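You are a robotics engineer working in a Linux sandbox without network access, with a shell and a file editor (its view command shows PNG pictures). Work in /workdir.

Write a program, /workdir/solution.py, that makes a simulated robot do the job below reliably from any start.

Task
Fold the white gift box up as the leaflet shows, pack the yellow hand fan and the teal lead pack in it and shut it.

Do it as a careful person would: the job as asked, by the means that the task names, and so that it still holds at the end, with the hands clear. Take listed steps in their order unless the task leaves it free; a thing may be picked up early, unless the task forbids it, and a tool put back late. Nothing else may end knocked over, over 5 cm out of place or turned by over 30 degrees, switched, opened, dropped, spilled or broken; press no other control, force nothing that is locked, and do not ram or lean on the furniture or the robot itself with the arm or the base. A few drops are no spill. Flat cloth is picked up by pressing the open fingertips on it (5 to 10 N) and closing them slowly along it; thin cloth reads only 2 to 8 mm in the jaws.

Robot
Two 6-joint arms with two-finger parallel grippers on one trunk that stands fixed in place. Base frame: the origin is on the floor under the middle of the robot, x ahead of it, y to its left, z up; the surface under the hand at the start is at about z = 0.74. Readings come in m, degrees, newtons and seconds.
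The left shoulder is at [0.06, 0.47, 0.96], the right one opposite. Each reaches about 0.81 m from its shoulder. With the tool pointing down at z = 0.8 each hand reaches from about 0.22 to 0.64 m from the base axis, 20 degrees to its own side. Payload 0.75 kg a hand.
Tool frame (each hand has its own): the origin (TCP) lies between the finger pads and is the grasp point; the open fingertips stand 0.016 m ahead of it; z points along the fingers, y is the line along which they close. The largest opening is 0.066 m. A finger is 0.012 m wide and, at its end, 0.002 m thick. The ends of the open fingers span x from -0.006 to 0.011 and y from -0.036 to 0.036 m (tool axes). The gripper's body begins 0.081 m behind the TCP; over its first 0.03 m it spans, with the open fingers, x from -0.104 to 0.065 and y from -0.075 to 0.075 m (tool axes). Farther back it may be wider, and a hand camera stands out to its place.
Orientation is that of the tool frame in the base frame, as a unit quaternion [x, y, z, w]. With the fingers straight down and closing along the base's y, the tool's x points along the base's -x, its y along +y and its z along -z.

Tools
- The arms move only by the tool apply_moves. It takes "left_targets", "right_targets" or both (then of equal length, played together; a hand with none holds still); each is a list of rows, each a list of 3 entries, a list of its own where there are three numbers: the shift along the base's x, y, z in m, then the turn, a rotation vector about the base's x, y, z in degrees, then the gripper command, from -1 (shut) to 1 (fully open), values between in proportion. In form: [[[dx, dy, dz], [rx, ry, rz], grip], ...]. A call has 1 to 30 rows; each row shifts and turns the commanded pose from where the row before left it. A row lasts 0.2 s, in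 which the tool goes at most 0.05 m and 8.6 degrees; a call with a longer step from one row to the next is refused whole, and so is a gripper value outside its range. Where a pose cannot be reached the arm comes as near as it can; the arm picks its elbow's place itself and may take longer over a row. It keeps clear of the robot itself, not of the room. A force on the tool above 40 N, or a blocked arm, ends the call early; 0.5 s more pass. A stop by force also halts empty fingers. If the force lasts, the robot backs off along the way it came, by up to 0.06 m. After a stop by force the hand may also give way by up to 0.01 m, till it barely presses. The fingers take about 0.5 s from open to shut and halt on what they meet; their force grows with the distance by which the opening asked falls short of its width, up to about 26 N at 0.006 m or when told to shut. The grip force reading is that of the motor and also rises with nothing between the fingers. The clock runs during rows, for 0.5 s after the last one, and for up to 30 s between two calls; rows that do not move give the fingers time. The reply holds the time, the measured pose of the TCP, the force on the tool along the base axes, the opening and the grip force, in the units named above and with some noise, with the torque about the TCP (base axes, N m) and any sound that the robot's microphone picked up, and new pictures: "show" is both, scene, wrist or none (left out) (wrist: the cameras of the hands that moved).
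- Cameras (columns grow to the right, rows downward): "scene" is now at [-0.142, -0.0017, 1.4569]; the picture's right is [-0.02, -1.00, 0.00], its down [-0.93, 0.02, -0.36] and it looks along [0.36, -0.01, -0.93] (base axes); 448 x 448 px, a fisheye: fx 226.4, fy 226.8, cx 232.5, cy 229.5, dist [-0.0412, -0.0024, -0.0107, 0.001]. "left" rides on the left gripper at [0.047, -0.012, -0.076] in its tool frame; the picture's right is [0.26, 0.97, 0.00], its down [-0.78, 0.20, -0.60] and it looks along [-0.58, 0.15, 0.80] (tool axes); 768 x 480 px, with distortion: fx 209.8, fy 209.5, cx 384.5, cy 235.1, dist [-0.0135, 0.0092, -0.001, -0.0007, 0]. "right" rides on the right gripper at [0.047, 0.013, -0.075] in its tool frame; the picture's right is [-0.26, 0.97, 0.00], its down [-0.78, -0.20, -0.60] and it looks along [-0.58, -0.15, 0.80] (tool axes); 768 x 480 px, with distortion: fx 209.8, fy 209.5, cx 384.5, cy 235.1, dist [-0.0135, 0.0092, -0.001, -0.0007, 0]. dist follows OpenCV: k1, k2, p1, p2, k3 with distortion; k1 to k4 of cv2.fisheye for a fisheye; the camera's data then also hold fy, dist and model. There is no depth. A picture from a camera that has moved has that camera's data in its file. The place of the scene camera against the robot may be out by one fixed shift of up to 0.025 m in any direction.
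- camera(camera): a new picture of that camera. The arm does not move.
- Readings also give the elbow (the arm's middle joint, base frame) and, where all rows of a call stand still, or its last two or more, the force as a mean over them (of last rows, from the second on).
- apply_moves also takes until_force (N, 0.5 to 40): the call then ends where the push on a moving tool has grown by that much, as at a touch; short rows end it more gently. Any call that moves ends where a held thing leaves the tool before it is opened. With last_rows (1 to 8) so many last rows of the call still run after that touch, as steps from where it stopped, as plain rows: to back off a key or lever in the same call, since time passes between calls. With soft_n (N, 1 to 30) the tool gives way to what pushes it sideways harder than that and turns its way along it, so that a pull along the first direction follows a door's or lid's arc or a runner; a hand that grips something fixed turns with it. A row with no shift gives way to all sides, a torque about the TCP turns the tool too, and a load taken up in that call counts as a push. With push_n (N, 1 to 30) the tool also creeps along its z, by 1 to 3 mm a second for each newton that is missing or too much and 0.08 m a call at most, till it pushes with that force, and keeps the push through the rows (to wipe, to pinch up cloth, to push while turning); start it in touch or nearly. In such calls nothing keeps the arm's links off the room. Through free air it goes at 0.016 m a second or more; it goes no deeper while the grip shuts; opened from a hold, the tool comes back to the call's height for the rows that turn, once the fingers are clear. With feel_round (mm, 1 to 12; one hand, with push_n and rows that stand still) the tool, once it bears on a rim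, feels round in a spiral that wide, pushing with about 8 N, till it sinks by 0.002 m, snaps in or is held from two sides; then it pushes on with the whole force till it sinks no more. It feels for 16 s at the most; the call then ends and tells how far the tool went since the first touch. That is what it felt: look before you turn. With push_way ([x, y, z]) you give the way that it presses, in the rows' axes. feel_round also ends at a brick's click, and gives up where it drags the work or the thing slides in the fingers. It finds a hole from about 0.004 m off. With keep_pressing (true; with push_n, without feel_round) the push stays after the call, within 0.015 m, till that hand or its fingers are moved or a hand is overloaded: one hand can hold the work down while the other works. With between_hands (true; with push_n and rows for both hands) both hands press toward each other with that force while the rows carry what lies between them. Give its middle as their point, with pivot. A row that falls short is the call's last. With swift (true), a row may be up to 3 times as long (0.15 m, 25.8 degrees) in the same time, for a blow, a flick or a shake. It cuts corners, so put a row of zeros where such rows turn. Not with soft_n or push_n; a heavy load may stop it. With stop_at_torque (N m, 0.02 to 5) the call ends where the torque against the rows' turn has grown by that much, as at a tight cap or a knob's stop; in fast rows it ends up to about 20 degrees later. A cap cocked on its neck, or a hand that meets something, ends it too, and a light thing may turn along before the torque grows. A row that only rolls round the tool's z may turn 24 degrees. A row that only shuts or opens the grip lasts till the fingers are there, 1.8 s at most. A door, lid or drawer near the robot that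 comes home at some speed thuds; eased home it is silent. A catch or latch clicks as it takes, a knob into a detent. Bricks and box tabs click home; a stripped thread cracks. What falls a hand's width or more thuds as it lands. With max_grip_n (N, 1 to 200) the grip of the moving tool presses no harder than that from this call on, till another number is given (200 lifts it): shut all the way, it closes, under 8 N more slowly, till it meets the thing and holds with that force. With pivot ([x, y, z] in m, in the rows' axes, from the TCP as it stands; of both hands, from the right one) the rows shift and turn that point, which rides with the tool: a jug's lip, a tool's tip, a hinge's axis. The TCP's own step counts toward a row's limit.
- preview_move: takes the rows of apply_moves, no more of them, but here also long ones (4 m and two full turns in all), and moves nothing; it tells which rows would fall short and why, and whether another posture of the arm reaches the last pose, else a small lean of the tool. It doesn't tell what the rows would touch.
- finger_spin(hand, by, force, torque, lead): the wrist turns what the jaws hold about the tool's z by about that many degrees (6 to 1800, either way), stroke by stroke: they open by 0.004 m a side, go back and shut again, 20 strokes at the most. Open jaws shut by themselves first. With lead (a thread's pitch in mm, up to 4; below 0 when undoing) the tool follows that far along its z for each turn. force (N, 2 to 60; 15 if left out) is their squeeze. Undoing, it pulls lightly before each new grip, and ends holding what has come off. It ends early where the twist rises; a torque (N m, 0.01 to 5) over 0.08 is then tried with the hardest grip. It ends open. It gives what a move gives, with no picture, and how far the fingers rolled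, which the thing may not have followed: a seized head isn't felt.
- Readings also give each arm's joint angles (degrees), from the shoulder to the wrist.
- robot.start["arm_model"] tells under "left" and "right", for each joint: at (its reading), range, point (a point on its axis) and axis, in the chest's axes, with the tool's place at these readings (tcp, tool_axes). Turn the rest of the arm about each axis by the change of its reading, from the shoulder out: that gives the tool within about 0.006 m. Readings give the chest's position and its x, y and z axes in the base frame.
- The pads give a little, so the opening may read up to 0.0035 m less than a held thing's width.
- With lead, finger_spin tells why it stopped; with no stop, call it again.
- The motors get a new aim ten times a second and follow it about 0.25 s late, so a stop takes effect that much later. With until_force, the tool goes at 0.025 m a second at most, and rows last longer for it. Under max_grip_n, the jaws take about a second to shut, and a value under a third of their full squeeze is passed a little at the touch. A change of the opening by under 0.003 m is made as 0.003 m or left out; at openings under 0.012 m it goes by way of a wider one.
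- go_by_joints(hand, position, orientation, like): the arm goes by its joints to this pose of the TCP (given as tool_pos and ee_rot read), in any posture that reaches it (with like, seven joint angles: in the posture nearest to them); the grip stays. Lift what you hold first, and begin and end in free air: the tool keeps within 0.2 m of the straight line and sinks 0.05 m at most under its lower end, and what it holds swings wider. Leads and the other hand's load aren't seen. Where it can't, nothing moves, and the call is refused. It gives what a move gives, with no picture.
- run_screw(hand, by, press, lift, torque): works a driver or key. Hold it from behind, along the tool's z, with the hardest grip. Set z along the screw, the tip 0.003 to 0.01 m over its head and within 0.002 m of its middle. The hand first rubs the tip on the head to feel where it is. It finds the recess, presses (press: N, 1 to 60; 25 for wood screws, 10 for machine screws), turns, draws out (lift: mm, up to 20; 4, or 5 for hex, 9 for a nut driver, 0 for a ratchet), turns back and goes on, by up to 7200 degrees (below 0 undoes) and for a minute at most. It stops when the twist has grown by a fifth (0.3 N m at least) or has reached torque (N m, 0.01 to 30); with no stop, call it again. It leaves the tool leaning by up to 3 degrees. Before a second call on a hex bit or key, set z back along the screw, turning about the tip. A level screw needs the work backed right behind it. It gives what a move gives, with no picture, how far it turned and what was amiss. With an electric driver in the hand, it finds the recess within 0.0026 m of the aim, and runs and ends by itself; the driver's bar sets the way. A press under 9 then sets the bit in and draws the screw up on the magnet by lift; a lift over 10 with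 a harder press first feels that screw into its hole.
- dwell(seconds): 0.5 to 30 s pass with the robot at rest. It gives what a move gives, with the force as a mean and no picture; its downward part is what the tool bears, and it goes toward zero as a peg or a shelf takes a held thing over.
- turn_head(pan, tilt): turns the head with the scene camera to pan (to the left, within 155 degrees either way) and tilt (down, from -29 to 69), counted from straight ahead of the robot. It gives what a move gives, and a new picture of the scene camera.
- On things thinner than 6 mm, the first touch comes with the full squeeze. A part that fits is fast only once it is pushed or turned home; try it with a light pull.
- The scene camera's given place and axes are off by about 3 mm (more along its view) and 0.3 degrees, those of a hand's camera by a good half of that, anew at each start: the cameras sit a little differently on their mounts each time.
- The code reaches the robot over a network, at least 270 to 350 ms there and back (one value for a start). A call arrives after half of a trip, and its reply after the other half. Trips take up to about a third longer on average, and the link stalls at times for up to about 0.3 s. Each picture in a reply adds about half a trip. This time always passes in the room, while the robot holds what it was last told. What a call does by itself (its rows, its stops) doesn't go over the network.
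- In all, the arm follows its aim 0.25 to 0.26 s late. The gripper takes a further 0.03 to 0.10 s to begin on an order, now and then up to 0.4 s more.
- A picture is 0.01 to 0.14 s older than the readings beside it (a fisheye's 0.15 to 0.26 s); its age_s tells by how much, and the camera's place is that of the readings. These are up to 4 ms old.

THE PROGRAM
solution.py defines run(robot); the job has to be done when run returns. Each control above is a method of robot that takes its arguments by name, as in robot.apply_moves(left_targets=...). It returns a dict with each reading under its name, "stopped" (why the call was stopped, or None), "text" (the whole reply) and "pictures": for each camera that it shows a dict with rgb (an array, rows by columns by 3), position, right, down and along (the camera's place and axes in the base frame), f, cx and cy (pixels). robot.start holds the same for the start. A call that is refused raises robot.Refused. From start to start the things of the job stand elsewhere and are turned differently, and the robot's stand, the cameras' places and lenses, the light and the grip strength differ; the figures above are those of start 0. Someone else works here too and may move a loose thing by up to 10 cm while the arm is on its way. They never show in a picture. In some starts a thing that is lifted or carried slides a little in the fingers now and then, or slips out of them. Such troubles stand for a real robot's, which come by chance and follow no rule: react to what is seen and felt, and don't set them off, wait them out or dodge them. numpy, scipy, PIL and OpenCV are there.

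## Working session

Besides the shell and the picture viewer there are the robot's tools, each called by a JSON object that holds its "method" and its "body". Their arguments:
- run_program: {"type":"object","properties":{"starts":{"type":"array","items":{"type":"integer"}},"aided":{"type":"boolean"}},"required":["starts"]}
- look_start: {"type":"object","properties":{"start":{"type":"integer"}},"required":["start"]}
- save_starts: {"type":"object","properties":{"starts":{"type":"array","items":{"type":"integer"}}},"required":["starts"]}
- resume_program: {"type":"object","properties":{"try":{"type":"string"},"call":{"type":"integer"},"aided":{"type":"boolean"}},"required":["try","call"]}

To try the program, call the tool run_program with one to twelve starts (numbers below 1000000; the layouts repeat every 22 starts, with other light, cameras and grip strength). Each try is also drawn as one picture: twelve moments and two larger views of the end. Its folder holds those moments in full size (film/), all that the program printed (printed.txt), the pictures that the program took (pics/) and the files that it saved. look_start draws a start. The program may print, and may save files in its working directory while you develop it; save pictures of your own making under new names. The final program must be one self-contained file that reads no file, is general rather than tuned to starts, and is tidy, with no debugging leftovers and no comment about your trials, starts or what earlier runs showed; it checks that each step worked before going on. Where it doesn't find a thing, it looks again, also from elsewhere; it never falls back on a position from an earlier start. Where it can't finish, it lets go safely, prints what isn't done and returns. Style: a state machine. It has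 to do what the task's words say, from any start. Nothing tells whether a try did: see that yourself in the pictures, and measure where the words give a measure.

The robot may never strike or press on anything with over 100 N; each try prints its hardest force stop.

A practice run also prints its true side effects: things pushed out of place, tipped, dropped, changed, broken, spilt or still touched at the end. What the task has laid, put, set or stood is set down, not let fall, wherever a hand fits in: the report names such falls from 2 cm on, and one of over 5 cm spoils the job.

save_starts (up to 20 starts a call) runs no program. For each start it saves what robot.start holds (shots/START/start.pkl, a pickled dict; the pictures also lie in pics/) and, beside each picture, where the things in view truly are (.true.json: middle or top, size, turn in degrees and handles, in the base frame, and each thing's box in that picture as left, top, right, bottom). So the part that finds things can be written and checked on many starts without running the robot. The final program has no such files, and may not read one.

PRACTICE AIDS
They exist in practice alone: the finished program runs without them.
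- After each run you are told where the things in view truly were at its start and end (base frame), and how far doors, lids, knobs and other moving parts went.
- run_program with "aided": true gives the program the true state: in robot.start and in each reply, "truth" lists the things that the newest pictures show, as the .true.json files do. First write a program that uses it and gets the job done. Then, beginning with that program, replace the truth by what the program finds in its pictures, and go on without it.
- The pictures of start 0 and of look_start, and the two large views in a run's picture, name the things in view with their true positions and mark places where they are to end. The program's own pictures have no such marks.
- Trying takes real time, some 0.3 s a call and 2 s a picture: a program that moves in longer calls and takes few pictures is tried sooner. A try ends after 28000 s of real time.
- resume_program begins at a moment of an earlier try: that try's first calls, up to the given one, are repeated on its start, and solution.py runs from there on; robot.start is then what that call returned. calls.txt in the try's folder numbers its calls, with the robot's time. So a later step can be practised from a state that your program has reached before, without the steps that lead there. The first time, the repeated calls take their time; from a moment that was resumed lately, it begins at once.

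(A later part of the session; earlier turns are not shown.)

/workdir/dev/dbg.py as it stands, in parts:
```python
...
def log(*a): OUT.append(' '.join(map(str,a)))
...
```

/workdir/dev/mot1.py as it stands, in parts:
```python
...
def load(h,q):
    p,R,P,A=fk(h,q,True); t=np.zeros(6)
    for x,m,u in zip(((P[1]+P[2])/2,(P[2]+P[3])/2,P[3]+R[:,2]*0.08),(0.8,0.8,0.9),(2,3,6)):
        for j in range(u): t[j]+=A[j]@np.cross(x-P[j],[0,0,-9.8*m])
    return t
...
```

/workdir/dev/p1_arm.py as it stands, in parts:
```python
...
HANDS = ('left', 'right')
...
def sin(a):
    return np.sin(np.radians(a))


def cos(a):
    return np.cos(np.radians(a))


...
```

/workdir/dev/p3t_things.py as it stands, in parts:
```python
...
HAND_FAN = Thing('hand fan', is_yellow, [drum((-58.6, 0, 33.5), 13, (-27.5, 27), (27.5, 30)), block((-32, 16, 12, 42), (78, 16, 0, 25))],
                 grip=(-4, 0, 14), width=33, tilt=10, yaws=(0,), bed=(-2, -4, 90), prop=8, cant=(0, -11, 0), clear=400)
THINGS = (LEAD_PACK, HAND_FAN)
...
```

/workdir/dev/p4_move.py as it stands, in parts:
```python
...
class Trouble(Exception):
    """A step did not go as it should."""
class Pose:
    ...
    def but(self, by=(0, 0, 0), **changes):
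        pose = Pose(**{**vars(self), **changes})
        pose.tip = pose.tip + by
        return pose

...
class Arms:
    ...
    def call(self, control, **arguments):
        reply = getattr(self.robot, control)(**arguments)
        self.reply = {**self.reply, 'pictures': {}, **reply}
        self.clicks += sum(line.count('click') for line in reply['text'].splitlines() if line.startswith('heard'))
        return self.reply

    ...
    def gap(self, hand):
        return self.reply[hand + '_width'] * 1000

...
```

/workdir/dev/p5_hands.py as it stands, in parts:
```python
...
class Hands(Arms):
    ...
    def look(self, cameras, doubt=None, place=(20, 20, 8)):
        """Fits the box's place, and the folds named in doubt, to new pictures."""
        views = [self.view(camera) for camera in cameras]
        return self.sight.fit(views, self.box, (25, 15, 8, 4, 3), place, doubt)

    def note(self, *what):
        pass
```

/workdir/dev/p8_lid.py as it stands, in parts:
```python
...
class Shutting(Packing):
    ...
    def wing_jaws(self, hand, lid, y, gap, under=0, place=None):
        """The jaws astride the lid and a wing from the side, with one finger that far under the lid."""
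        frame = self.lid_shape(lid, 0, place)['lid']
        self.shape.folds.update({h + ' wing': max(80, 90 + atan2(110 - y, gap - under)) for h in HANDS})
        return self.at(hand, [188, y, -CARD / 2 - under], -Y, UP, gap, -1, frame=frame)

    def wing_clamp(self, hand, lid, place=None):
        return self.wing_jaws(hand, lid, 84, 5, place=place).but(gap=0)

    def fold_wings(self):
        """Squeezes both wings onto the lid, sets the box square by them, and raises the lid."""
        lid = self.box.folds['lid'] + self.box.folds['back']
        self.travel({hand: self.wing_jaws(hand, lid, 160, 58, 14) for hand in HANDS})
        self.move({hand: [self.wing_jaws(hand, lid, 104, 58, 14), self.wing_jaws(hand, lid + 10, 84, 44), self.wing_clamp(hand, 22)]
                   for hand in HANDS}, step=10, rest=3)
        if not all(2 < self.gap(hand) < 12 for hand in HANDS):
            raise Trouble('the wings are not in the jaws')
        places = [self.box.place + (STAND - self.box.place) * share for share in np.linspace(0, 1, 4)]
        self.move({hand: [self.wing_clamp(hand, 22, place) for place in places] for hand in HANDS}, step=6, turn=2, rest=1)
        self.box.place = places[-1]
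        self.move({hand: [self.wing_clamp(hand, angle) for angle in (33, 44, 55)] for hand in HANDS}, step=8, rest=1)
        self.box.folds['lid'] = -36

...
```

View /workdir/runs/073_start33/film.png

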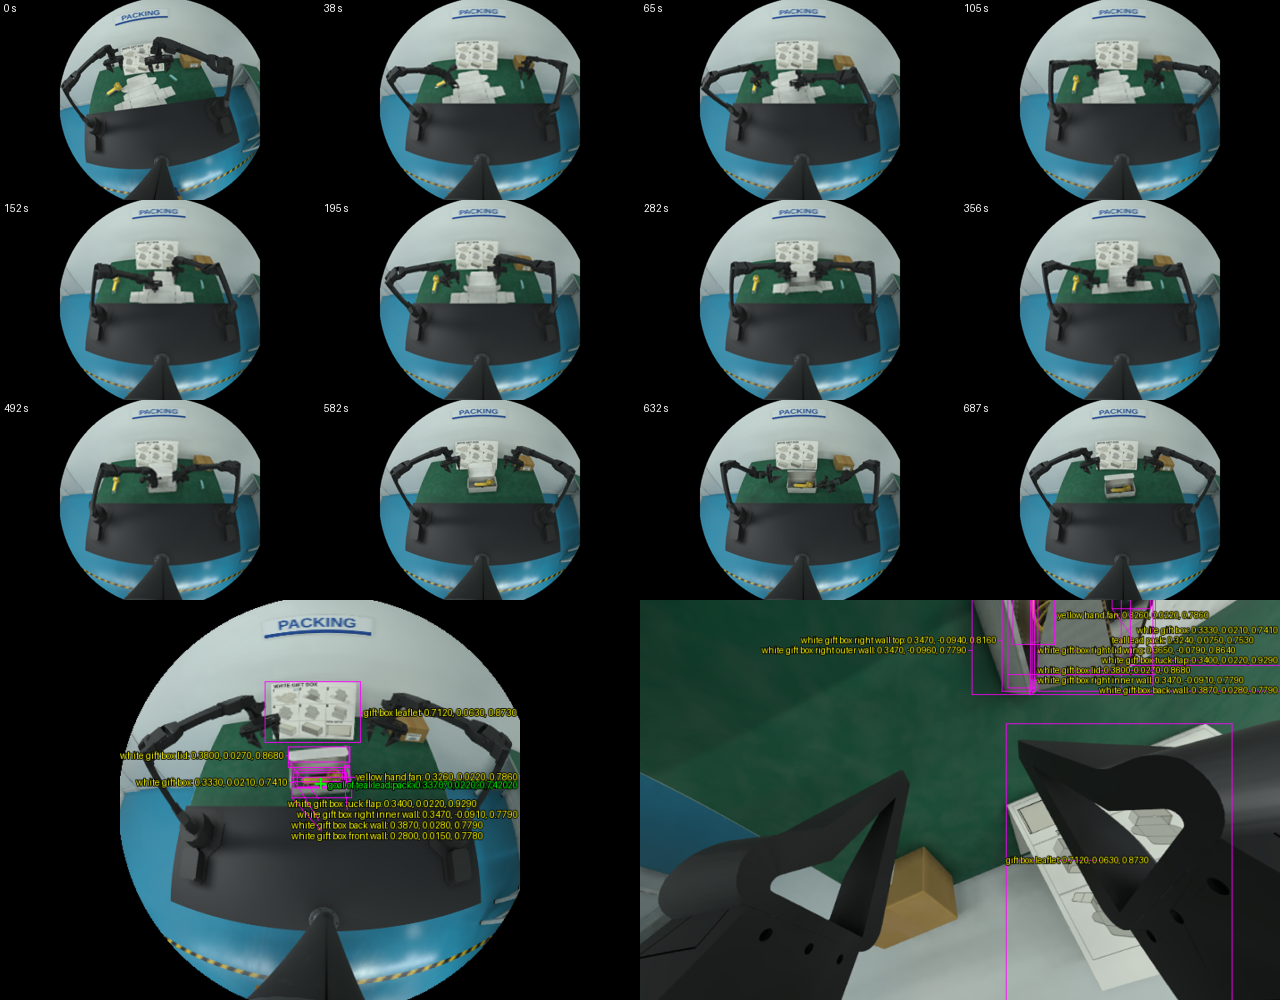

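```bash
cd /workdir && python3 - <<'E'
import pickle,numpy as np
for r in('072_start28','072_start29','072_start33','073_start33'):
    L=pickle.load(open(f'runs/{r}/log.pkl','rb')); print(r); last=None
    for l in L:
        if 'tuck' in l['tag'] and l['tf']['lid']>40:
            f=l['tt']['yellow hand fan']; b=l['tt']['']; y=np.radians(b['yaw']+90); d=(np.array(f['centre'])-b['centre'])*1000
            t=l['tf']; s='  %d fan x%.0f y%.1f z%.0f tilt%.0f lid%.0f back%.0f flap%.0f lw%.1f rw%.1f'%(l['n'],d[0]*np.cos(y)+d[1]*np.sin(y),-d[0]*np.sin(y)+d[1]*np.cos(y),d[2],f.get('tilt') or 0,t['lid'],t['back'],t['flap'],t['left wing'],t['right wing'])
            if last is None or abs(t['lid']-last)>3: print(s); last=t['lid']
print(f)
E
```

```text
072_start28
  289 fan x-6 y10.9 z37 tilt4 lid41 back88 flap95 lw100.2 rw103.1
  292 fan x-7 y8.9 z38 tilt6 lid51 back88 flap108 lw100.1 rw103.1
  293 fan x-7 y8.8 z39 tilt7 lid59 back88 flap112 lw100.1 rw103.1
  294 fan x-6 y9.9 z37 tilt4 lid67 back91 flap105 lw100.1 rw103.0
  296 fan x-7 y9.9 z38 tilt6 lid74 back91 flap102 lw100.1 rw103.1
  297 fan x-6 y11.9 z37 tilt4 lid80 back91 flap98 lw100.5 rw103.1
  300 fan x-7 y11.9 z34 tilt0 lid90 back91 flap90 lw115.4 rw103.1
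072_start29
  297 fan x-10 y8.8 z37 tilt4 lid44 back88 flap112 lw100.9 rw103.2
  301 fan x-10 y8.8 z37 tilt4 lid53 back87 flap113 lw100.9 rw103.2
  302 fan x-10 y7.8 z37 tilt5 lid62 back87 flap113 lw100.9 rw103.2
  304 fan x-10 y7.8 z38 tilt6 lid65 back91 flap106 lw100.8 rw103.0
  305 fan x-11 y7.8 z38 tilt6 lid75 back91 flap102 lw100.8 rw103.0
  306 fan x-10 y8.8 z37 tilt4 lid79 back91 flap99 lw101.5 rw103.0
  309 fan x-10 y6.8 z35 tilt1 lid91 back91 flap88 lw118.1 rw103.0
072_start33
  276 fan x-5 y-1.1 z38 tilt6 lid42 back87 flap112 lw101.5 rw103.1
  277 fan x-5 y-0.1 z37 tilt5 lid51 back88 flap112 lw101.5 rw103.1
  278 fan x-4 y-0.1 z37 tilt4 lid60 back87 flap113 lw101.5 rw103.0
  279 fan x-4 y-2.1 z39 tilt7 lid68 back91 flap105 lw101.4 rw102.9
  281 fan x-4 y-2.1 z39 tilt7 lid76 back91 flap101 lw101.4 rw103.0
  282 fan x-4 y-0.1 z37 tilt4 lid86 back91 flap93 lw100.1 rw103.0
  283 fan x-4 y-0.1 z37 tilt5 lid91 back91 flap88 lw98.9 rw103.0
073_start33
  279 fan x-7 y-6.1 z45 tilt11 lid41 back90 flap69 lw101.7 rw103.1
  280 fan x-6 y-6.1 z45 tilt11 lid46 back88 flap92 lw101.7 rw103.1
{'name': 'yellow hand fan', 'centre': [0.352, 0.008, 0.786], 'size': [0.188, 0.06, 0.067], 'yaw': 100.0, 'tilt': 11, 'foot_top_z': [0.734, 0.837]}
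```

```bash
cd /workdir && python3 - <<'E'
def sub(f,a,b,n=1):
    s=open(f).read(); assert s.count(a)>=1,(f,a); open(f,'w').write(s.replace(a,b) if n==0 else s.replace(a,b,n))
sub('dev/p8_lid.py','return self.wing_jaws(hand, lid, 84, 5, place=place).but(gap=0)','return self.wing_jaws(hand, lid, 84, 10, place=place)')
sub('dev/p8_lid.py','''        if not all(2 < self.gap(hand) < 12 for hand in HANDS):
            raise Trouble('the wings are not in the jaws')
''','''        self.note('wings', *map(self.gap, HANDS))
''')
sub('dev/p3t_things.py','bed=(-2, -4, 90)','bed=(-2, 0, 90)')
E
cat > dev/b2.py <<'E'
def body(m):
    S=m.stage
    S('fold_wings'); S('swing_lid'); S('tuck_flap')
    m.call('dwell',seconds=5); m.look(HANDS+('scene',))
E
./mr b2 073_start33 250
```

```text
 581.8
```

{"method": "resume_program", "body": {"try": "073_start33", "call": 250, "aided": true}}

```text
start 33: the program ran to its end; ended at 689 s after 48 calls; force stops 0; side effects: none; picture: runs/074_start33/film.png
truly, at the start (base frame, m): white gift box middle [0.291, 0.08, 0.741], turned -77.0 degrees; yellow hand fan middle [0.433, 0.377, 0.774], turned 113.0 degrees; white gift box inside top [0.295, 0.081, 0.742], turned -77.0 degrees; teal lead pack middle [0.486, -0.211, 0.751], turned 34.0 degrees; white gift box left lid wing middle [0.435, 0.256, 0.741], turned to 0.0 degrees (shut 90.0, open 0.0); white gift box left back ear middle [0.346, 0.236, 0.741], turned to 0.0 degrees (shut 90.0, open 0.0); white gift box lid middle [0.467, 0.121, 0.741], turned to -0.0 degrees (shut 90.0, open 0.0); white gift box back wall middle [0.38, 0.101, 0.741], turned to -0.0 degrees (shut 90.0, open 0.0); white gift box right outer wall middle [0.327, -0.072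, 0.741], turned to -0.0 degrees (shut 90.0, open 0.0); white gift box right front ear middle [0.236, -0.077, 0.741], turned to -0.0 degrees (shut 90.0, open 0.0); white gift box left outer wall middle [0.255, 0.232, 0.741], turned to -0.0 degrees (shut 90.0, open 0.0); white gift box right wall top middle [0.336, -0.111, 0.741], turned to 0.0 degrees (shut 90.0, open 0.0); white gift box left wall top middle [0.246, 0.27, 0.741], turned to 0.0 degrees (shut 90.0, open 0.0); white gift box tuck flap middle [0.551, 0.141, 0.741], turned to -0.0 degrees (shut 90.0, open 0.0); white gift box right inner wall middle [0.345, -0.149, 0.741], turned to 0.0 degrees (shut 90.0, open 0.0); white gift box left inner wall middle [0.237, 0.309, 0.741], turned to 0.0 degrees (shut 90.0, open 0.0)
truly, at the end (base frame, m): white gift box right wall top middle [0.376, -0.113, 0.816], turned to 96.8 degrees (shut 90.0, open 0.0); white gift box left wall top middle [0.381, 0.12, 0.816], turned to 86.9 degrees (shut 90.0, open 0.0); white gift box right lid wing middle [0.377, -0.106, 0.786], turned to 92.2 degrees (shut 90.0, open 0.0); white gift box right outer wall middle [0.376, -0.115, 0.779], turned to 89.7 degrees (shut 90.0, open 0.0); white gift box left lid wing middle [0.382, 0.111, 0.786], turned to 95.2 degrees (shut 90.0, open 0.0); white gift box left outer wall middle [0.381, 0.122, 0.779], turned to 89.7 degrees (shut 90.0, open 0.0); white gift box right inner wall middle [0.376, -0.11, 0.779], turned to 82.7 degrees (shut 90.0, open 0.0); white gift box left inner wall middle [0.381, 0.117, 0.779], turned to 92.5 degrees (shut 90.0, open 0.0); white gift box lid middle [0.379, 0.003, 0.814], turned to 91.5 degrees (shut 90.0, open 0.0); white gift box back wall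 middle [0.431, 0.002, 0.779], turned to 90.8 degrees (shut 90.0, open 0.0); white gift box front wall middle [0.325, 0.005, 0.778], turned to 89.4 degrees (shut 90.0, open 0.0); white gift box tuck flap middle [0.327, 0.004, 0.777], turned to 88.2 degrees (shut 90.0, open 0.0); gift box leaflet middle [0.712, 0.063, 0.873], turned -92.0 degrees; manual carton middle [0.7, -0.45, 0.795], turned -88.0 degrees
truly, parts that move: white gift box left lid wing turns from 90 (shut) to 0 (open) degrees: 0 at the start, 0 to 166.2 on the way, 95.2 at the end; white gift box left back ear turns from 90 (shut) to 0 (open) degrees: 0 at the start, 0 to 89.5 on the way, 89.5 at the end; white gift box lid turns from 90 (shut) to 0 (open) degrees: -0 at the start, -83.4 to 91.5 on the way, 91.5 at the end; white gift box back wall turns from 90 (shut) to 0 (open) degrees: -0 at the start, -0 to 90.8 on the way, 90.8 at the end; white gift box right outer wall turns from 90 (shut) to 0 (open) degrees: -0 at the start, -0 to 89.7 on the way, 89.7 at the end; white gift box right front ear turns from 90 (shut) to 0 (open) degrees: -0 at the start, -0 to 89.5 on the way, 89.5 at the end; white gift box left outer wall turns from 90 (shut) to 0 (open) degrees: -0 at the start, -0 to 89.7 on the way, 89.7 at the end; white gift box right wall top turns from 90 (shut) to 0 (open) degrees: 0 at the start, 0 to 96.8 on the way, 96.8 at the end
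n298 real 224 (378, 3, -1.0, 0) back=91 flap=88 front=89 lbe=90 lfe=90 li=92 lo=90 lt=87 lw=95 lid=92 rbe=90 rfe=90 ri=83 ro=90 rt=97 rw=92
```

```bash
cd /workdir && sed -E 's/ (fan|pack)=\([^)]*\)//g' runs/074_start33/dbg.txt | cut -c1-150
```

```text
== fold_wings 250 t582
#253 fold_wings<stage l e[ 0  3 -2] r e[ 1  3 -1] | box=(387,5,4.0,0) lid=-68 lw=166 rw=160
  . wings 9.6 8.5
#254 fold_wings<stage l e[ 0  2 -2] r e[ 1  3 -1] | back=91 box=(376,5,0.0,0) rw=168
#255 fold_wings<stage l e[ 1  1 -2] r e[1 2 1] | box=(376,6,0.0,2) lid=-39 lw=163 rw=161
== swing_lid 255 t600
#256 unclamp_wi<swing_lid l e[-1 -1  1] | lw=96
  look 258 t603 [377.   2.   0.] err [-1.6 -0.5  0.3] 350 lid=-34/-39(7)
#259 swing_lid<stage l e[-3 -1 -1] | 
#260 settle<swing_lid l e[-2 -1 -1] | 
#261 swing_lid<stage l e[ 1  1 -3] w1.1 | box=(376,6,-1.0,2) flap=2
#262 unclamp_wi<swing_lid r e[ 0  0 -1] | box=(377,6,0.0,1) rw=92
#263 swing_lid<stage r e[0 0 0] | box=(376,6,0.0,1)
#264 swing_lid<stage r e[-3  3 -4] | box=(375,6,1.0,1) rt=96
#265 swing_lid<stage l e[-1 -1 -1] w1.1 | box=(376,5,0.0,1) flap=16 lid=-14
#266 swing_lid<stage l e[-1 -1  0] w1.1 | box=(377,5,0.0,1) flap=43 lid=9
#267 swing_lid<stage l e[ 0  0 -1] w1.1 | box=(377,5,-1.0,0) flap=68 lid=23
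#268 swing_lid<stage l e[ 0  0 -1] w1.1 | box=(378,4,-1.0,0) flap=90 lid=32
#269 swing_lid<stage l e[ 0  0 -2] w1.1 | box=(379,4,-1.0,1) flap=67 lid=25
#270 swing_lid<stage l e[-1  0 -3] w1.1 | box=(379,4,-1.0,0) flap=50 lid=18
#271 swing_lid<stage l e[1 1 0] | flap=46 lid=10
== tuck_flap 271 t635
  look 274 t635 [380.  -1.  -2.] err [-2.2 -1.8 -0.9] 337 lid=9/10(26) flap=50/46(22)
#275 tuck_flap<stage l e[2 1 0] | box=(378,4,-1.0,0) ri=83
#276 tuck_flap<stage l e[2 0 0] | 
#277 tuck_flap<stage l e[ 0 -1  4] | 
#278 tuck_flap<stage l e[0 0 3] | box=(378,3,-1.0,0) lid=23
#279 tuck_flap<stage l e[1 1 3] | flap=50 lid=34
#280 tuck_flap<stage l e[ 1  2 -1] | flap=66 lid=41
#281 tuck_flap<stage l e[ 6  4 -2] | back=88 flap=94 lid=45
#282 tuck_flap<stage l e[ 7  3 -2] | flap=110 lid=42
  . roof 121.34843061964325 118.03548551157279
#283 tuck_flap<stage l e[2 0 5] | flap=108 lid=47
  . roof 125.97178101195412 116.85653963822843
#284 tuck_flap<stage l e[2 0 4] | box=(379,3,-1.0,0) flap=110 lid=56
  . roof 135.15919060229908 118.40568171910942
#285 tuck_flap<stage l e[2 0 3] | lid=64
  . roof 143.57287010735234 119.82478937434195
#286 tuck_flap<stage l e[-2  0  0] | back=90 box=(378,3,-1.0,0) flap=105 lid=68
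#287 tuck_flap<stage r e[-1  0 -2] | 
#288 tuck_flap<stage l e[-3  0 -3] | flap=100 lid=77
#289 tuck_flap<stage l e[-3  1 -6] | flap=92 lid=88
#290 tuck_flap<stage l e[-3  3 -4] | flap=88 lid=91
#291 tuck_flap<stage l e[-3  4 -5] | 
#293 tuck_flap<stage l e[0 0 1] | 
  look 298 t688 [380.  -1.  -2.] err [-1.  -0.4 -0.5] 527 
```

```bash
cd /workdir && sed -i 's/gap=45/gap=42/g' dev/p8_lid.py && ./mr b1
```

```text
(no output)
```

{"method": "run_program", "body": {"starts": [22,23,24,25,26,27,30,32,34,35,36,37], "aided": true}}

```text
start 22: the program ran to its end; ended at 676 s after 286 calls; force stops 0; side effects: none; picture: runs/075_start22/film.png
truly, at the start (base frame, m): white gift box middle [0.365, -0.142, 0.741], turned -119.0 degrees; yellow hand fan middle [0.522, 0.285, 0.774], turned -55.0 degrees; white gift box inside top [0.369, -0.144, 0.742], turned -119.0 degrees; teal lead pack middle [0.353, -0.448, 0.751], turned 29.0 degrees; white gift box left front ear middle [0.356, 0.024, 0.741], turned to -0.0 degrees (shut 90.0, open 0.0); white gift box left outer wall middle [0.442, -0.006, 0.741], turned to -0.0 degrees (shut 90.0, open 0.0); white gift box left wall top middle [0.462, 0.029, 0.741], turned to 0.0 degrees (shut 90.0, open 0.0); white gift box left inner wall middle [0.481, 0.063, 0.741], turned to 0.0 degrees (shut 90.0, open 0.0); white gift box front wall middle [0.286, -0.097, 0.741], turned to -0.0 degrees (shut 90.0, open 0.0); white gift box left back ear middle [0.512, -0.064, 0.741], turned to 0.0 degrees (shut 90.0, open 0.0); white gift box right outer wall middle [0.289, -0.278, 0.741], turned to -0.0 degrees (shut 90.0, open 0.0); white gift box right back ear middle [0.374, -0.307, 0.741],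 turned to 0.0 degrees (shut 90.0, open 0.0); white gift box right wall top middle [0.269, -0.312, 0.741], turned to 0.0 degrees (shut 90.0, open 0.0); white gift box right front ear middle [0.219, -0.22, 0.741], turned to -0.0 degrees (shut 90.0, open 0.0); white gift box right inner wall middle [0.25, -0.347, 0.741], turned to 0.0 degrees (shut 90.0, open 0.0); white gift box back wall middle [0.445, -0.187, 0.741], turned to -0.0 degrees (shut 90.0, open 0.0)
truly, at the end (base frame, m): white gift box middle [0.377, -0.001, 0.741], turned -93.0 degrees; white gift box right wall top middle [0.371, -0.117, 0.816], turned to 96.1 degrees (shut 90.0, open 0.0); white gift box left wall top middle [0.383, 0.115, 0.816], turned to 88.3 degrees (shut 90.0, open 0.0); white gift box right lid wing middle [0.368, -0.109, 0.797], turned to 94.2 degrees (shut 90.0, open 0.0); white gift box left lid wing middle [0.38, 0.108, 0.797], turned to 91.5 degrees (shut 90.0, open 0.0); white gift box right outer wall middle [0.371, -0.119, 0.779], turned to 89.7 degrees (shut 90.0, open 0.0); white gift box left outer wall middle [0.383, 0.117, 0.779], turned to 89.6 degrees (shut 90.0, open 0.0); white gift box lid middle [0.379, -0.001, 0.825], turned to 80.1 degrees (shut 90.0, open 0.0); white gift box tuck flap middle [0.326, 0.002, 0.799], turned to 98.1 degrees (shut 90.0, open 0.0); white gift box back wall middle [0.43, -0.004, 0.779], turned to 90.1 degrees (shut 90.0, open 0.0); white gift box front wall middle [0.323, 0.002, 0.778], turned to 89.2 degrees (shut 90.0, open 0.0)
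truly, parts that move: white gift box left front ear turns from 90 (shut) to 0 (open) degrees: -0 at the start, -77.1 to 165.4 on the way, 89.5 at the end; white gift box left outer wall turns from 90 (shut) to 0 (open) degrees: -0 at the start, -0.2 to 90.3 on the way, 89.6 at the end; white gift box left wall top turns from 90 (shut) to 0 (open) degrees: 0 at the start, -1.3 to 95 on the way, 88.3 at the end; white gift box left inner wall turns from 90 (shut) to 0 (open) degrees: 0 at the start, 0 to 104.9 on the way, 91.1 at the end; white gift box front wall turns from 90 (shut) to 0 (open) degrees: -0 at the start, -0 to 164.2 on the way, 89.2 at the end; white gift box left back ear turns from 90 (shut) to 0 (open) degrees: 0 at the start, -72.9 to 152.8 on the way, 89.5 at the end; white gift box right outer wall turns from 90 (shut) to 0 (open) degrees: -0 at the start, -0 to 90.3 on the way, 89.7 at the end; white gift box right back ear turns from 90 (shut) to 0 (open) degrees: 0 at the start, -72.9 to 151.3 on the way, 89.5 at the end
n286 real 1072 (377, -1, -3.0, 0) back=90 flap=98 front=89 lbe=90 lfe=90 li=91 lo=90 lt=88 lw=92 lid=80 rbe=90 rfe=90 ri=83 ro=90 rt=96 rw=94

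start 23: the program ran to its end; ended at 745 s after 323 calls; force stops 0; side effects: none; picture: runs/075_start23/film.png
truly, at the start (base frame, m): white gift box middle [0.305, -0.015, 0.741], turned -121.0 degrees; yellow hand fan middle [0.439, 0.25, 0.774], turned 139.0 degrees; white gift box inside top [0.308, -0.017, 0.742], turned -121.0 degrees; teal lead pack middle [0.326, -0.32, 0.751], turned -145.0 degrees; white gift box right lid wing middle [0.39, -0.227, 0.741], turned to 0.0 degrees (shut 90.0, open 0.0); white gift box left front ear middle [0.3, 0.15, 0.741], turned to -0.0 degrees (shut 90.0, open 0.0); white gift box right back ear middle [0.31, -0.181, 0.741], turned to 0.0 degrees (shut 90.0, open 0.0); white gift box front wall middle [0.227, 0.031, 0.741], turned to -0.0 degrees (shut 90.0, open 0.0); white gift box left outer wall middle [0.385, 0.119, 0.741], turned to 0.0 degrees (shut 90.0, open 0.0); white gift box left wall top middle [0.405, 0.153, 0.741], turned to -0.0 degrees (shut 90.0, open 0.0); white gift box right outer wall middle [0.225, -0.149, 0.741], turned to -0.0 degrees (shut 90.0, open 0.0); white gift box right wall top middle [0.205, -0.184, 0.741], turned to 0.0 degrees (shut 90.0, open 0.0); white gift box lid middle [0.46, -0.108, 0.741], turned to -0.0 degrees (shut 90.0, open 0.0); white gift box back wall middle [0.383, -0.062, 0.741], turned to -0.0 degrees (shut 90.0, open 0.0); white gift box right inner wall middle [0.185, -0.217, 0.741], turned to 0.0 degrees (shut 90.0, open 0.0); white gift box left inner wall middle [0.425, 0.187, 0.741], turned to -0.0 degrees (shut 90.0, open 0.0)
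truly, at the end (base frame, m): white gift box right wall top middle [0.381, -0.117, 0.816], turned to 95.2 degrees (shut 90.0, open 0.0); white gift box left wall top middle [0.388, 0.115, 0.816], turned to 86.5 degrees (shut 90.0, open 0.0); white gift box right lid wing middle [0.383, -0.108, 0.786], turned to 96.2 degrees (shut 90.0, open 0.0); white gift box right outer wall middle [0.381, -0.12, 0.779], turned to 89.7 degrees (shut 90.0, open 0.0); white gift box left lid wing middle [0.389, 0.109, 0.786], turned to 89.3 degrees (shut 90.0, open 0.0); white gift box right inner wall middle [0.381, -0.115, 0.779], turned to 84.8 degrees (shut 90.0, open 0.0); white gift box left outer wall middle [0.388, 0.117, 0.779], turned to 89.7 degrees (shut 90.0, open 0.0); white gift box left inner wall middle [0.388, 0.112, 0.779], turned to 93.0 degrees (shut 90.0, open 0.0); white gift box lid middle [0.385, -0.001, 0.814], turned to 91.5 degrees (shut 90.0, open 0.0); white gift box back wall middle [0.438, -0.003, 0.779], turned to 90.8 degrees (shut 90.0, open 0.0); white gift box front wall middle [0.331, 0.0, 0.778], turned to 89.4 degrees (shut 90.0, open 0.0); white gift box tuck flap middle [0.333, 0.0, 0.777], turned to 88.2 degrees (shut 90.0, open 0.0); gift box leaflet middle [0.719, -0.095, 0.873], turned -92.0 degrees
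truly, parts that move: white gift box right lid wing turns from 90 (shut) to 0 (open) degrees: 0 at the start, 0 to 172 on the way, 96.2 at the end; white gift box left front ear turns from 90 (shut) to 0 (open) degrees: -0 at the start, -73.9 to 165.8 on the way, 89.5 at the end; white gift box right back ear turns from 90 (shut) to 0 (open) degrees: 0 at the start, -61 to 155.8 on the way, 89.5 at the end; white gift box front wall turns from 90 (shut) to 0 (open) degrees: -0 at the start, -0 to 163.3 on the way, 89.4 at the end; white gift box left outer wall turns from 90 (shut) to 0 (open) degrees: 0 at the start, -0.4 to 90.3 on the way, 89.7 at the end; white gift box left wall top turns from 90 (shut) to 0 (open) degrees: -0 at the start, -1.6 to 89 on the way, 86.5 at the end; white gift box right outer wall turns from 90 (shut) to 0 (open) degrees: -0 at the start, -0 to 90.1 on the way, 89.7 at the end; white gift box right wall top turns from 90 (shut) to 0 (open) degrees: 0 at the start, 0 to 98 on the way, 95.2 at the end
n323 real 1103 (385, -1, -2.0, 0) back=91 flap=88 front=89 lbe=90 lfe=90 li=93 lo=90 lt=86 lw=89 lid=92 rbe=90 rfe=90 ri=85 ro=90 rt=95 rw=96

start 24: the program ran to its end; ended at 623 s after 262 calls; force stops 0; side effects: none; picture: runs/075_start24/film.png
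truly, at the start (base frame, m): white gift box middle [0.312, 0.018, 0.741], turned -87.0 degrees; yellow hand fan middle [0.448, 0.446, 0.774], turned -15.0 degrees; white gift box inside top [0.316, 0.018, 0.742], turned -87.0 degrees; teal lead pack middle [0.44, -0.285, 0.751], turned -155.0 degrees; white gift box left back ear middle [0.393, 0.163, 0.741], turned to 0.0 degrees (shut 90.0, open 0.0); white gift box right outer wall middle [0.322, -0.138, 0.741], turned to -0.0 degrees (shut 90.0, open 0.0); white gift box right back ear middle [0.41, -0.116, 0.741], turned to 0.0 degrees (shut 90.0, open 0.0); white gift box left wall top middle [0.301, 0.214, 0.741], turned to 0.0 degrees (shut 90.0, open 0.0); white gift box left inner wall middle [0.298, 0.253, 0.741], turned to 0.0 degrees (shut 90.0, open 0.0); white gift box left outer wall middle [0.303, 0.174, 0.741], turned to -0.0 degrees (shut 90.0, open 0.0); white gift box right wall top middle [0.324, -0.177, 0.741], turned to 0.0 degrees (shut 90.0, open 0.0); white gift box back wall middle [0.403, 0.024, 0.741], turned to -0.0 degrees (shut 90.0, open 0.0); white gift box left lid wing middle [0.485, 0.167, 0.741], turned to 0.0 degrees (shut 90.0, open 0.0); white gift box right front ear middle [0.232, -0.127, 0.741], turned to -0.0 degrees (shut 90.0, open 0.0); white gift box right inner wall middle [0.327, -0.217, 0.741], turned to 0.0 degrees (shut 90.0, open 0.0); white gift box front wall middle [0.222, 0.013, 0.741], turned to -0.0 degrees (shut 90.0, open 0.0)
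truly, at the end (base frame, m): white gift box left wall top middle [0.358, 0.12, 0.816], turned to 87.0 degrees (shut 90.0, open 0.0); white gift box right wall top middle [0.374, -0.112, 0.816], turned to 95.6 degrees (shut 90.0, open 0.0); white gift box left lid wing middle [0.36, 0.109, 0.786], turned to 100.1 degrees (shut 90.0, open 0.0); white gift box left outer wall middle [0.357, 0.123, 0.779], turned to 89.7 degrees (shut 90.0, open 0.0); white gift box left inner wall middle [0.358, 0.117, 0.779], turned to 92.5 degrees (shut 90.0, open 0.0); white gift box right lid wing middle [0.375, -0.105, 0.786], turned to 89.6 degrees (shut 90.0, open 0.0); white gift box right outer wall middle [0.374, -0.114, 0.779], turned to 89.7 degrees (shut 90.0, open 0.0); white gift box right inner wall middle [0.374, -0.109, 0.779], turned to 84.4 degrees (shut 90.0, open 0.0); white gift box lid middle [0.366, 0.004, 0.814], turned to 91.5 degrees (shut 90.0, open 0.0); white gift box back wall middle [0.419, 0.008, 0.779], turned to 90.8 degrees (shut 90.0, open 0.0); white gift box front wall middle [0.312, 0.001, 0.778], turned to 89.4 degrees (shut 90.0, open 0.0); white gift box tuck flap middle [0.314, 0.001, 0.777], turned to 88.2 degrees (shut 90.0, open 0.0); gift box leaflet middle [0.762, 0.002, 0.873], turned -92.0 degrees
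truly, parts that move: white gift box left back ear turns from 90 (shut) to 0 (open) degrees: 0 at the start, -77.9 to 152.9 on the way, 89.5 at the end; white gift box right outer wall turns from 90 (shut) to 0 (open) degrees: -0 at the start, -0.4 to 90.3 on the way, 89.7 at the end; white gift box right back ear turns from 90 (shut) to 0 (open) degrees: 0 at the start, -77.9 to 154.8 on the way, 89.5 at the end; white gift box left wall top turns from 90 (shut) to 0 (open) degrees: 0 at the start, -3.5 to 90.9 on the way, 87 at the end; white gift box left inner wall turns from 90 (shut) to 0 (open) degrees: 0 at the start, 0 to 108 on the way, 92.5 at the end; white gift box left outer wall turns from 90 (shut) to 0 (open) degrees: -0 at the start, -0.4 to 90.3 on the way, 89.7 at the end; white gift box right wall top turns from 90 (shut) to 0 (open) degrees: 0 at the start, -3.5 to 95.9 on the way, 95.6 at the end; white gift box back wall turns from 90 (shut) to 0 (open) degrees: -0 at the start, -0 to 166.4 on the way, 90.8 at the end
n262 real 966 (366, 4, 4.0, 0) back=91 flap=88 front=89 lbe=90 lfe=90 li=92 lo=90 lt=87 lw=100 lid=92 rbe=90 rfe=90 ri=84 ro=90 rt=96 rw=90

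start 25: the program ran to its end; ended at 744 s after 314 calls; force stops 0; side effects: none; picture: runs/075_start25/film.png
truly, at the start (base frame, m): white gift box middle [0.331, 0.029, 0.741], turned -97.0 degrees; yellow hand fan middle [0.549, 0.343, 0.774], turned 13.0 degrees; white gift box inside top [0.335, 0.029, 0.742], turned -97.0 degrees; teal lead pack middle [0.421, -0.259, 0.751], turned 108.0 degrees; white gift box left outer wall middle [0.351, 0.184, 0.741], turned to -0.0 degrees (shut 90.0, open 0.0); white gift box left wall top middle [0.356, 0.223, 0.741], turned to 0.0 degrees (shut 90.0, open 0.0); white gift box left inner wall middle [0.361, 0.262, 0.741], turned to 0.0 degrees (shut 90.0, open 0.0); white gift box left back ear middle [0.438, 0.156, 0.741], turned to 0.0 degrees (shut 90.0, open 0.0); white gift box left front ear middle [0.261, 0.179, 0.741], turned to -0.0 degrees (shut 90.0, open 0.0); white gift box left lid wing middle [0.528, 0.143, 0.741], turned to 0.0 degrees (shut 90.0, open 0.0); white gift box right outer wall middle [0.311, -0.126, 0.741], turned to -0.0 degrees (shut 90.0, open 0.0); white gift box right back ear middle [0.402, -0.121, 0.741], turned to 0.0 degrees (shut 90.0, open 0.0); white gift box right wall top middle [0.306, -0.165, 0.741], turned to 0.0 degrees (shut 90.0, open 0.0); white gift box back wall middle [0.422, 0.017, 0.741], turned to -0.0 degrees (shut 90.0, open 0.0); white gift box right inner wall middle [0.301, -0.204, 0.741], turned to 0.0 degrees (shut 90.0, open 0.0); white gift box right front ear middle [0.225, -0.098, 0.741], turned to -0.0 degrees (shut 90.0, open 0.0)
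truly, at the end (base frame, m): white gift box left wall top middle [0.389, 0.116, 0.816], turned to 86.0 degrees (shut 90.0, open 0.0); white gift box right wall top middle [0.374, -0.116, 0.816], turned to 94.6 degrees (shut 90.0, open 0.0); white gift box left lid wing middle [0.389, 0.108, 0.786], turned to 93.3 degrees (shut 90.0, open 0.0); white gift box right lid wing middle [0.375, -0.108, 0.786], turned to 93.7 degrees (shut 90.0, open 0.0); white gift box right outer wall middle [0.374, -0.118, 0.779], turned to 89.7 degrees (shut 90.0, open 0.0); white gift box left outer wall middle [0.389, 0.118, 0.779], turned to 89.7 degrees (shut 90.0, open 0.0); white gift box left inner wall middle [0.388, 0.113, 0.779], turned to 93.4 degrees (shut 90.0, open 0.0); white gift box right inner wall middle [0.374, -0.113, 0.779], turned to 85.0 degrees (shut 90.0, open 0.0); white gift box lid middle [0.381, 0.0, 0.814], turned to 91.4 degrees (shut 90.0, open 0.0); white gift box back wall middle [0.434, -0.003, 0.779], turned to 90.8 degrees (shut 90.0, open 0.0); white gift box front wall middle [0.327, 0.004, 0.778], turned to 89.4 degrees (shut 90.0, open 0.0); white gift box tuck flap middle [0.329, 0.003, 0.777], turned to 88.2 degrees (shut 90.0, open 0.0); gift box leaflet middle [0.761, 0.097, 0.873], turned -90.0 degrees; manual carton middle [0.75, -0.4, 0.795], turned -88.0 degrees
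truly, parts that move: white gift box left outer wall turns from 90 (shut) to 0 (open) degrees: -0 at the start, -0.3 to 90.3 on the way, 89.7 at the end; white gift box left wall top turns from 90 (shut) to 0 (open) degrees: 0 at the start, -1.8 to 88.5 on the way, 86 at the end; white gift box left inner wall turns from 90 (shut) to 0 (open) degrees: 0 at the start, -0.1 to 107.8 on the way, 93.4 at the end; white gift box left back ear turns from 90 (shut) to 0 (open) degrees: 0 at the start, -70.7 to 151.3 on the way, 89.5 at the end; white gift box left front ear turns from 90 (shut) to 0 (open) degrees: -0 at the start, -75 to 162.9 on the way, 89.5 at the end; white gift box left lid wing turns from 90 (shut) to 0 (open) degrees: 0 at the start, 0 to 172 on the way, 93.3 at the end; white gift box right outer wall turns from 90 (shut) to 0 (open) degrees: -0 at the start, -0.1 to 90.3 on the way, 89.7 at the end; white gift box right back ear turns from 90 (shut) to 0 (open) degrees: 0 at the start, -70.7 to 152.2 on the way, 89.5 at the end
n314 real 1161 (381, 0, -4.0, 0) back=91 flap=88 front=89 lbe=90 lfe=90 li=93 lo=90 lt=86 lw=93 lid=91 rbe=90 rfe=90 ri=85 ro=90 rt=95 rw=94

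start 26: the program ran to its end; ended at 718 s after 301 calls; force stops 0; side effects: none; picture: runs/075_start26/film.png
truly, at the start (base frame, m): white gift box middle [0.338, -0.105, 0.741], turned -60.0 degrees; yellow hand fan middle [0.51, 0.328, 0.774], turned 47.0 degrees; white gift box inside top [0.342, -0.103, 0.742], turned -60.0 degrees; teal lead pack middle [0.312, -0.442, 0.751], turned -11.0 degrees; white gift box left back ear middle [0.345, 0.06, 0.741], turned to 0.0 degrees (shut 90.0, open 0.0); white gift box left lid wing middle [0.425, 0.105, 0.741], turned to 0.0 degrees (shut 90.0, open 0.0); white gift box left outer wall middle [0.26, 0.029, 0.741], turned to -0.0 degrees (shut 90.0, open 0.0); white gift box left wall top middle [0.24, 0.064, 0.741], turned to 0.0 degrees (shut 90.0, open 0.0); white gift box back wall middle [0.417, -0.059, 0.741], turned to -0.0 degrees (shut 90.0, open 0.0); white gift box left inner wall middle [0.22, 0.098, 0.741], turned to 0.0 degrees (shut 90.0, open 0.0); white gift box lid middle [0.495, -0.014, 0.741], turned to -0.0 degrees (shut 90.0, open 0.0); white gift box right front ear middle [0.332, -0.271, 0.741], turned to -0.0 degrees (shut 90.0, open 0.0); white gift box right outer wall middle [0.417, -0.24, 0.741], turned to -0.0 degrees (shut 90.0, open 0.0); white gift box right wall top middle [0.437, -0.274, 0.741], turned to 0.0 degrees (shut 90.0, open 0.0); white gift box front wall middle [0.26, -0.151, 0.741], turned to -0.0 degrees (shut 90.0, open 0.0); white gift box right back ear middle [0.486, -0.181, 0.741], turned to 0.0 degrees (shut 90.0, open 0.0)
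truly, at the end (base frame, m): white gift box left wall top middle [0.348, 0.118, 0.816], turned to 86.9 degrees (shut 90.0, open 0.0); white gift box right wall top middle [0.374, -0.113, 0.816], turned to 95.9 degrees (shut 90.0, open 0.0); white gift box left lid wing middle [0.35, 0.11, 0.786], turned to 93.8 degrees (shut 90.0, open 0.0); white gift box left outer wall middle [0.347, 0.12, 0.779], turned to 89.7 degrees (shut 90.0, open 0.0); white gift box right lid wing middle [0.375, -0.106, 0.786], turned to 92.3 degrees (shut 90.0, open 0.0); white gift box right outer wall middle [0.374, -0.116, 0.779], turned to 89.7 degrees (shut 90.0, open 0.0); white gift box right inner wall middle [0.374, -0.11, 0.779], turned to 83.5 degrees (shut 90.0, open 0.0); white gift box lid middle [0.361, 0.002, 0.814], turned to 91.5 degrees (shut 90.0, open 0.0); white gift box back wall middle [0.414, 0.008, 0.779], turned to 90.8 degrees (shut 90.0, open 0.0); white gift box front wall middle [0.307, -0.004, 0.778], turned to 89.4 degrees (shut 90.0, open 0.0); gift box leaflet middle [0.767, -0.099, 0.873], turned -91.0 degrees
truly, parts that move: white gift box left back ear turns from 90 (shut) to 0 (open) degrees: 0 at the start, -66.9 to 152.5 on the way, 89.5 at the end; white gift box left lid wing turns from 90 (shut) to 0 (open) degrees: 0 at the start, 0 to 172 on the way, 93.8 at the end; white gift box left outer wall turns from 90 (shut) to 0 (open) degrees: -0 at the start, -0 to 90.3 on the way, 89.7 at the end; white gift box left wall top turns from 90 (shut) to 0 (open) degrees: 0 at the start, 0 to 89 on the way, 86.9 at the end; white gift box back wall turns from 90 (shut) to 0 (open) degrees: -0 at the start, -0 to 163.4 on the way, 90.8 at the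 end; white gift box left inner wall turns from 90 (shut) to 0 (open) degrees: 0 at the start, 0 to 108.4 on the way, 92.6 at the end; white gift box lid turns from 90 (shut) to 0 (open) degrees: -0 at the start, -140 to 91.5 on the way, 91.5 at the end; white gift box right front ear turns from 90 (shut) to 0 (open) degrees: -0 at the start, -74.5 to 154.9 on the way, 89.5 at the end
n301 real 1079 (361, 2, 7.0, 0) back=91 flap=88 front=89 lbe=90 lfe=90 li=93 lo=90 lt=87 lw=94 lid=92 rbe=90 rfe=90 ri=84 ro=90 rt=96 rw=92

start 27: the program ran to its end; ended at 703 s after 295 calls; force stops 1, the hardest at 40 N; side effects: none; picture: runs/075_start27/film.png
truly, at the start (base frame, m): white gift box middle [0.341, 0.078, 0.741], turned -114.0 degrees; yellow hand fan middle [0.553, 0.484, 0.774], turned 107.0 degrees; white gift box inside top [0.344, 0.076, 0.742], turned -114.0 degrees; teal lead pack middle [0.51, -0.275, 0.751], turned -106.0 degrees; white gift box right back ear middle [0.366, -0.086, 0.741], turned to 0.0 degrees (shut 90.0, open 0.0); white gift box right outer wall middle [0.278, -0.065, 0.741], turned to -0.0 degrees (shut 90.0, open 0.0); white gift box right wall top middle [0.262, -0.101, 0.741], turned to 0.0 degrees (shut 90.0, open 0.0); white gift box left outer wall middle [0.404, 0.221, 0.741], turned to -0.0 degrees (shut 90.0, open 0.0); white gift box left front ear middle [0.315, 0.242, 0.741], turned to -0.0 degrees (shut 90.0, open 0.0); white gift box right inner wall middle [0.246, -0.137, 0.741], turned to 0.0 degrees (shut 90.0, open 0.0); white gift box left wall top middle [0.42, 0.257, 0.741], turned to 0.0 degrees (shut 90.0, open 0.0); white gift box right lid wing middle [0.45, -0.122, 0.741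], turned to 0.0 degrees (shut 90.0, open 0.0); white gift box left inner wall middle [0.435, 0.293, 0.741], turned to 0.0 degrees (shut 90.0, open 0.0); white gift box left back ear middle [0.479, 0.17, 0.741], turned to 0.0 degrees (shut 90.0, open 0.0); white gift box back wall middle [0.424, 0.041, 0.741], turned to -0.0 degrees (shut 90.0, open 0.0); white gift box right front ear middle [0.203, -0.014, 0.741], turned to -0.0 degrees (shut 90.0, open 0.0)
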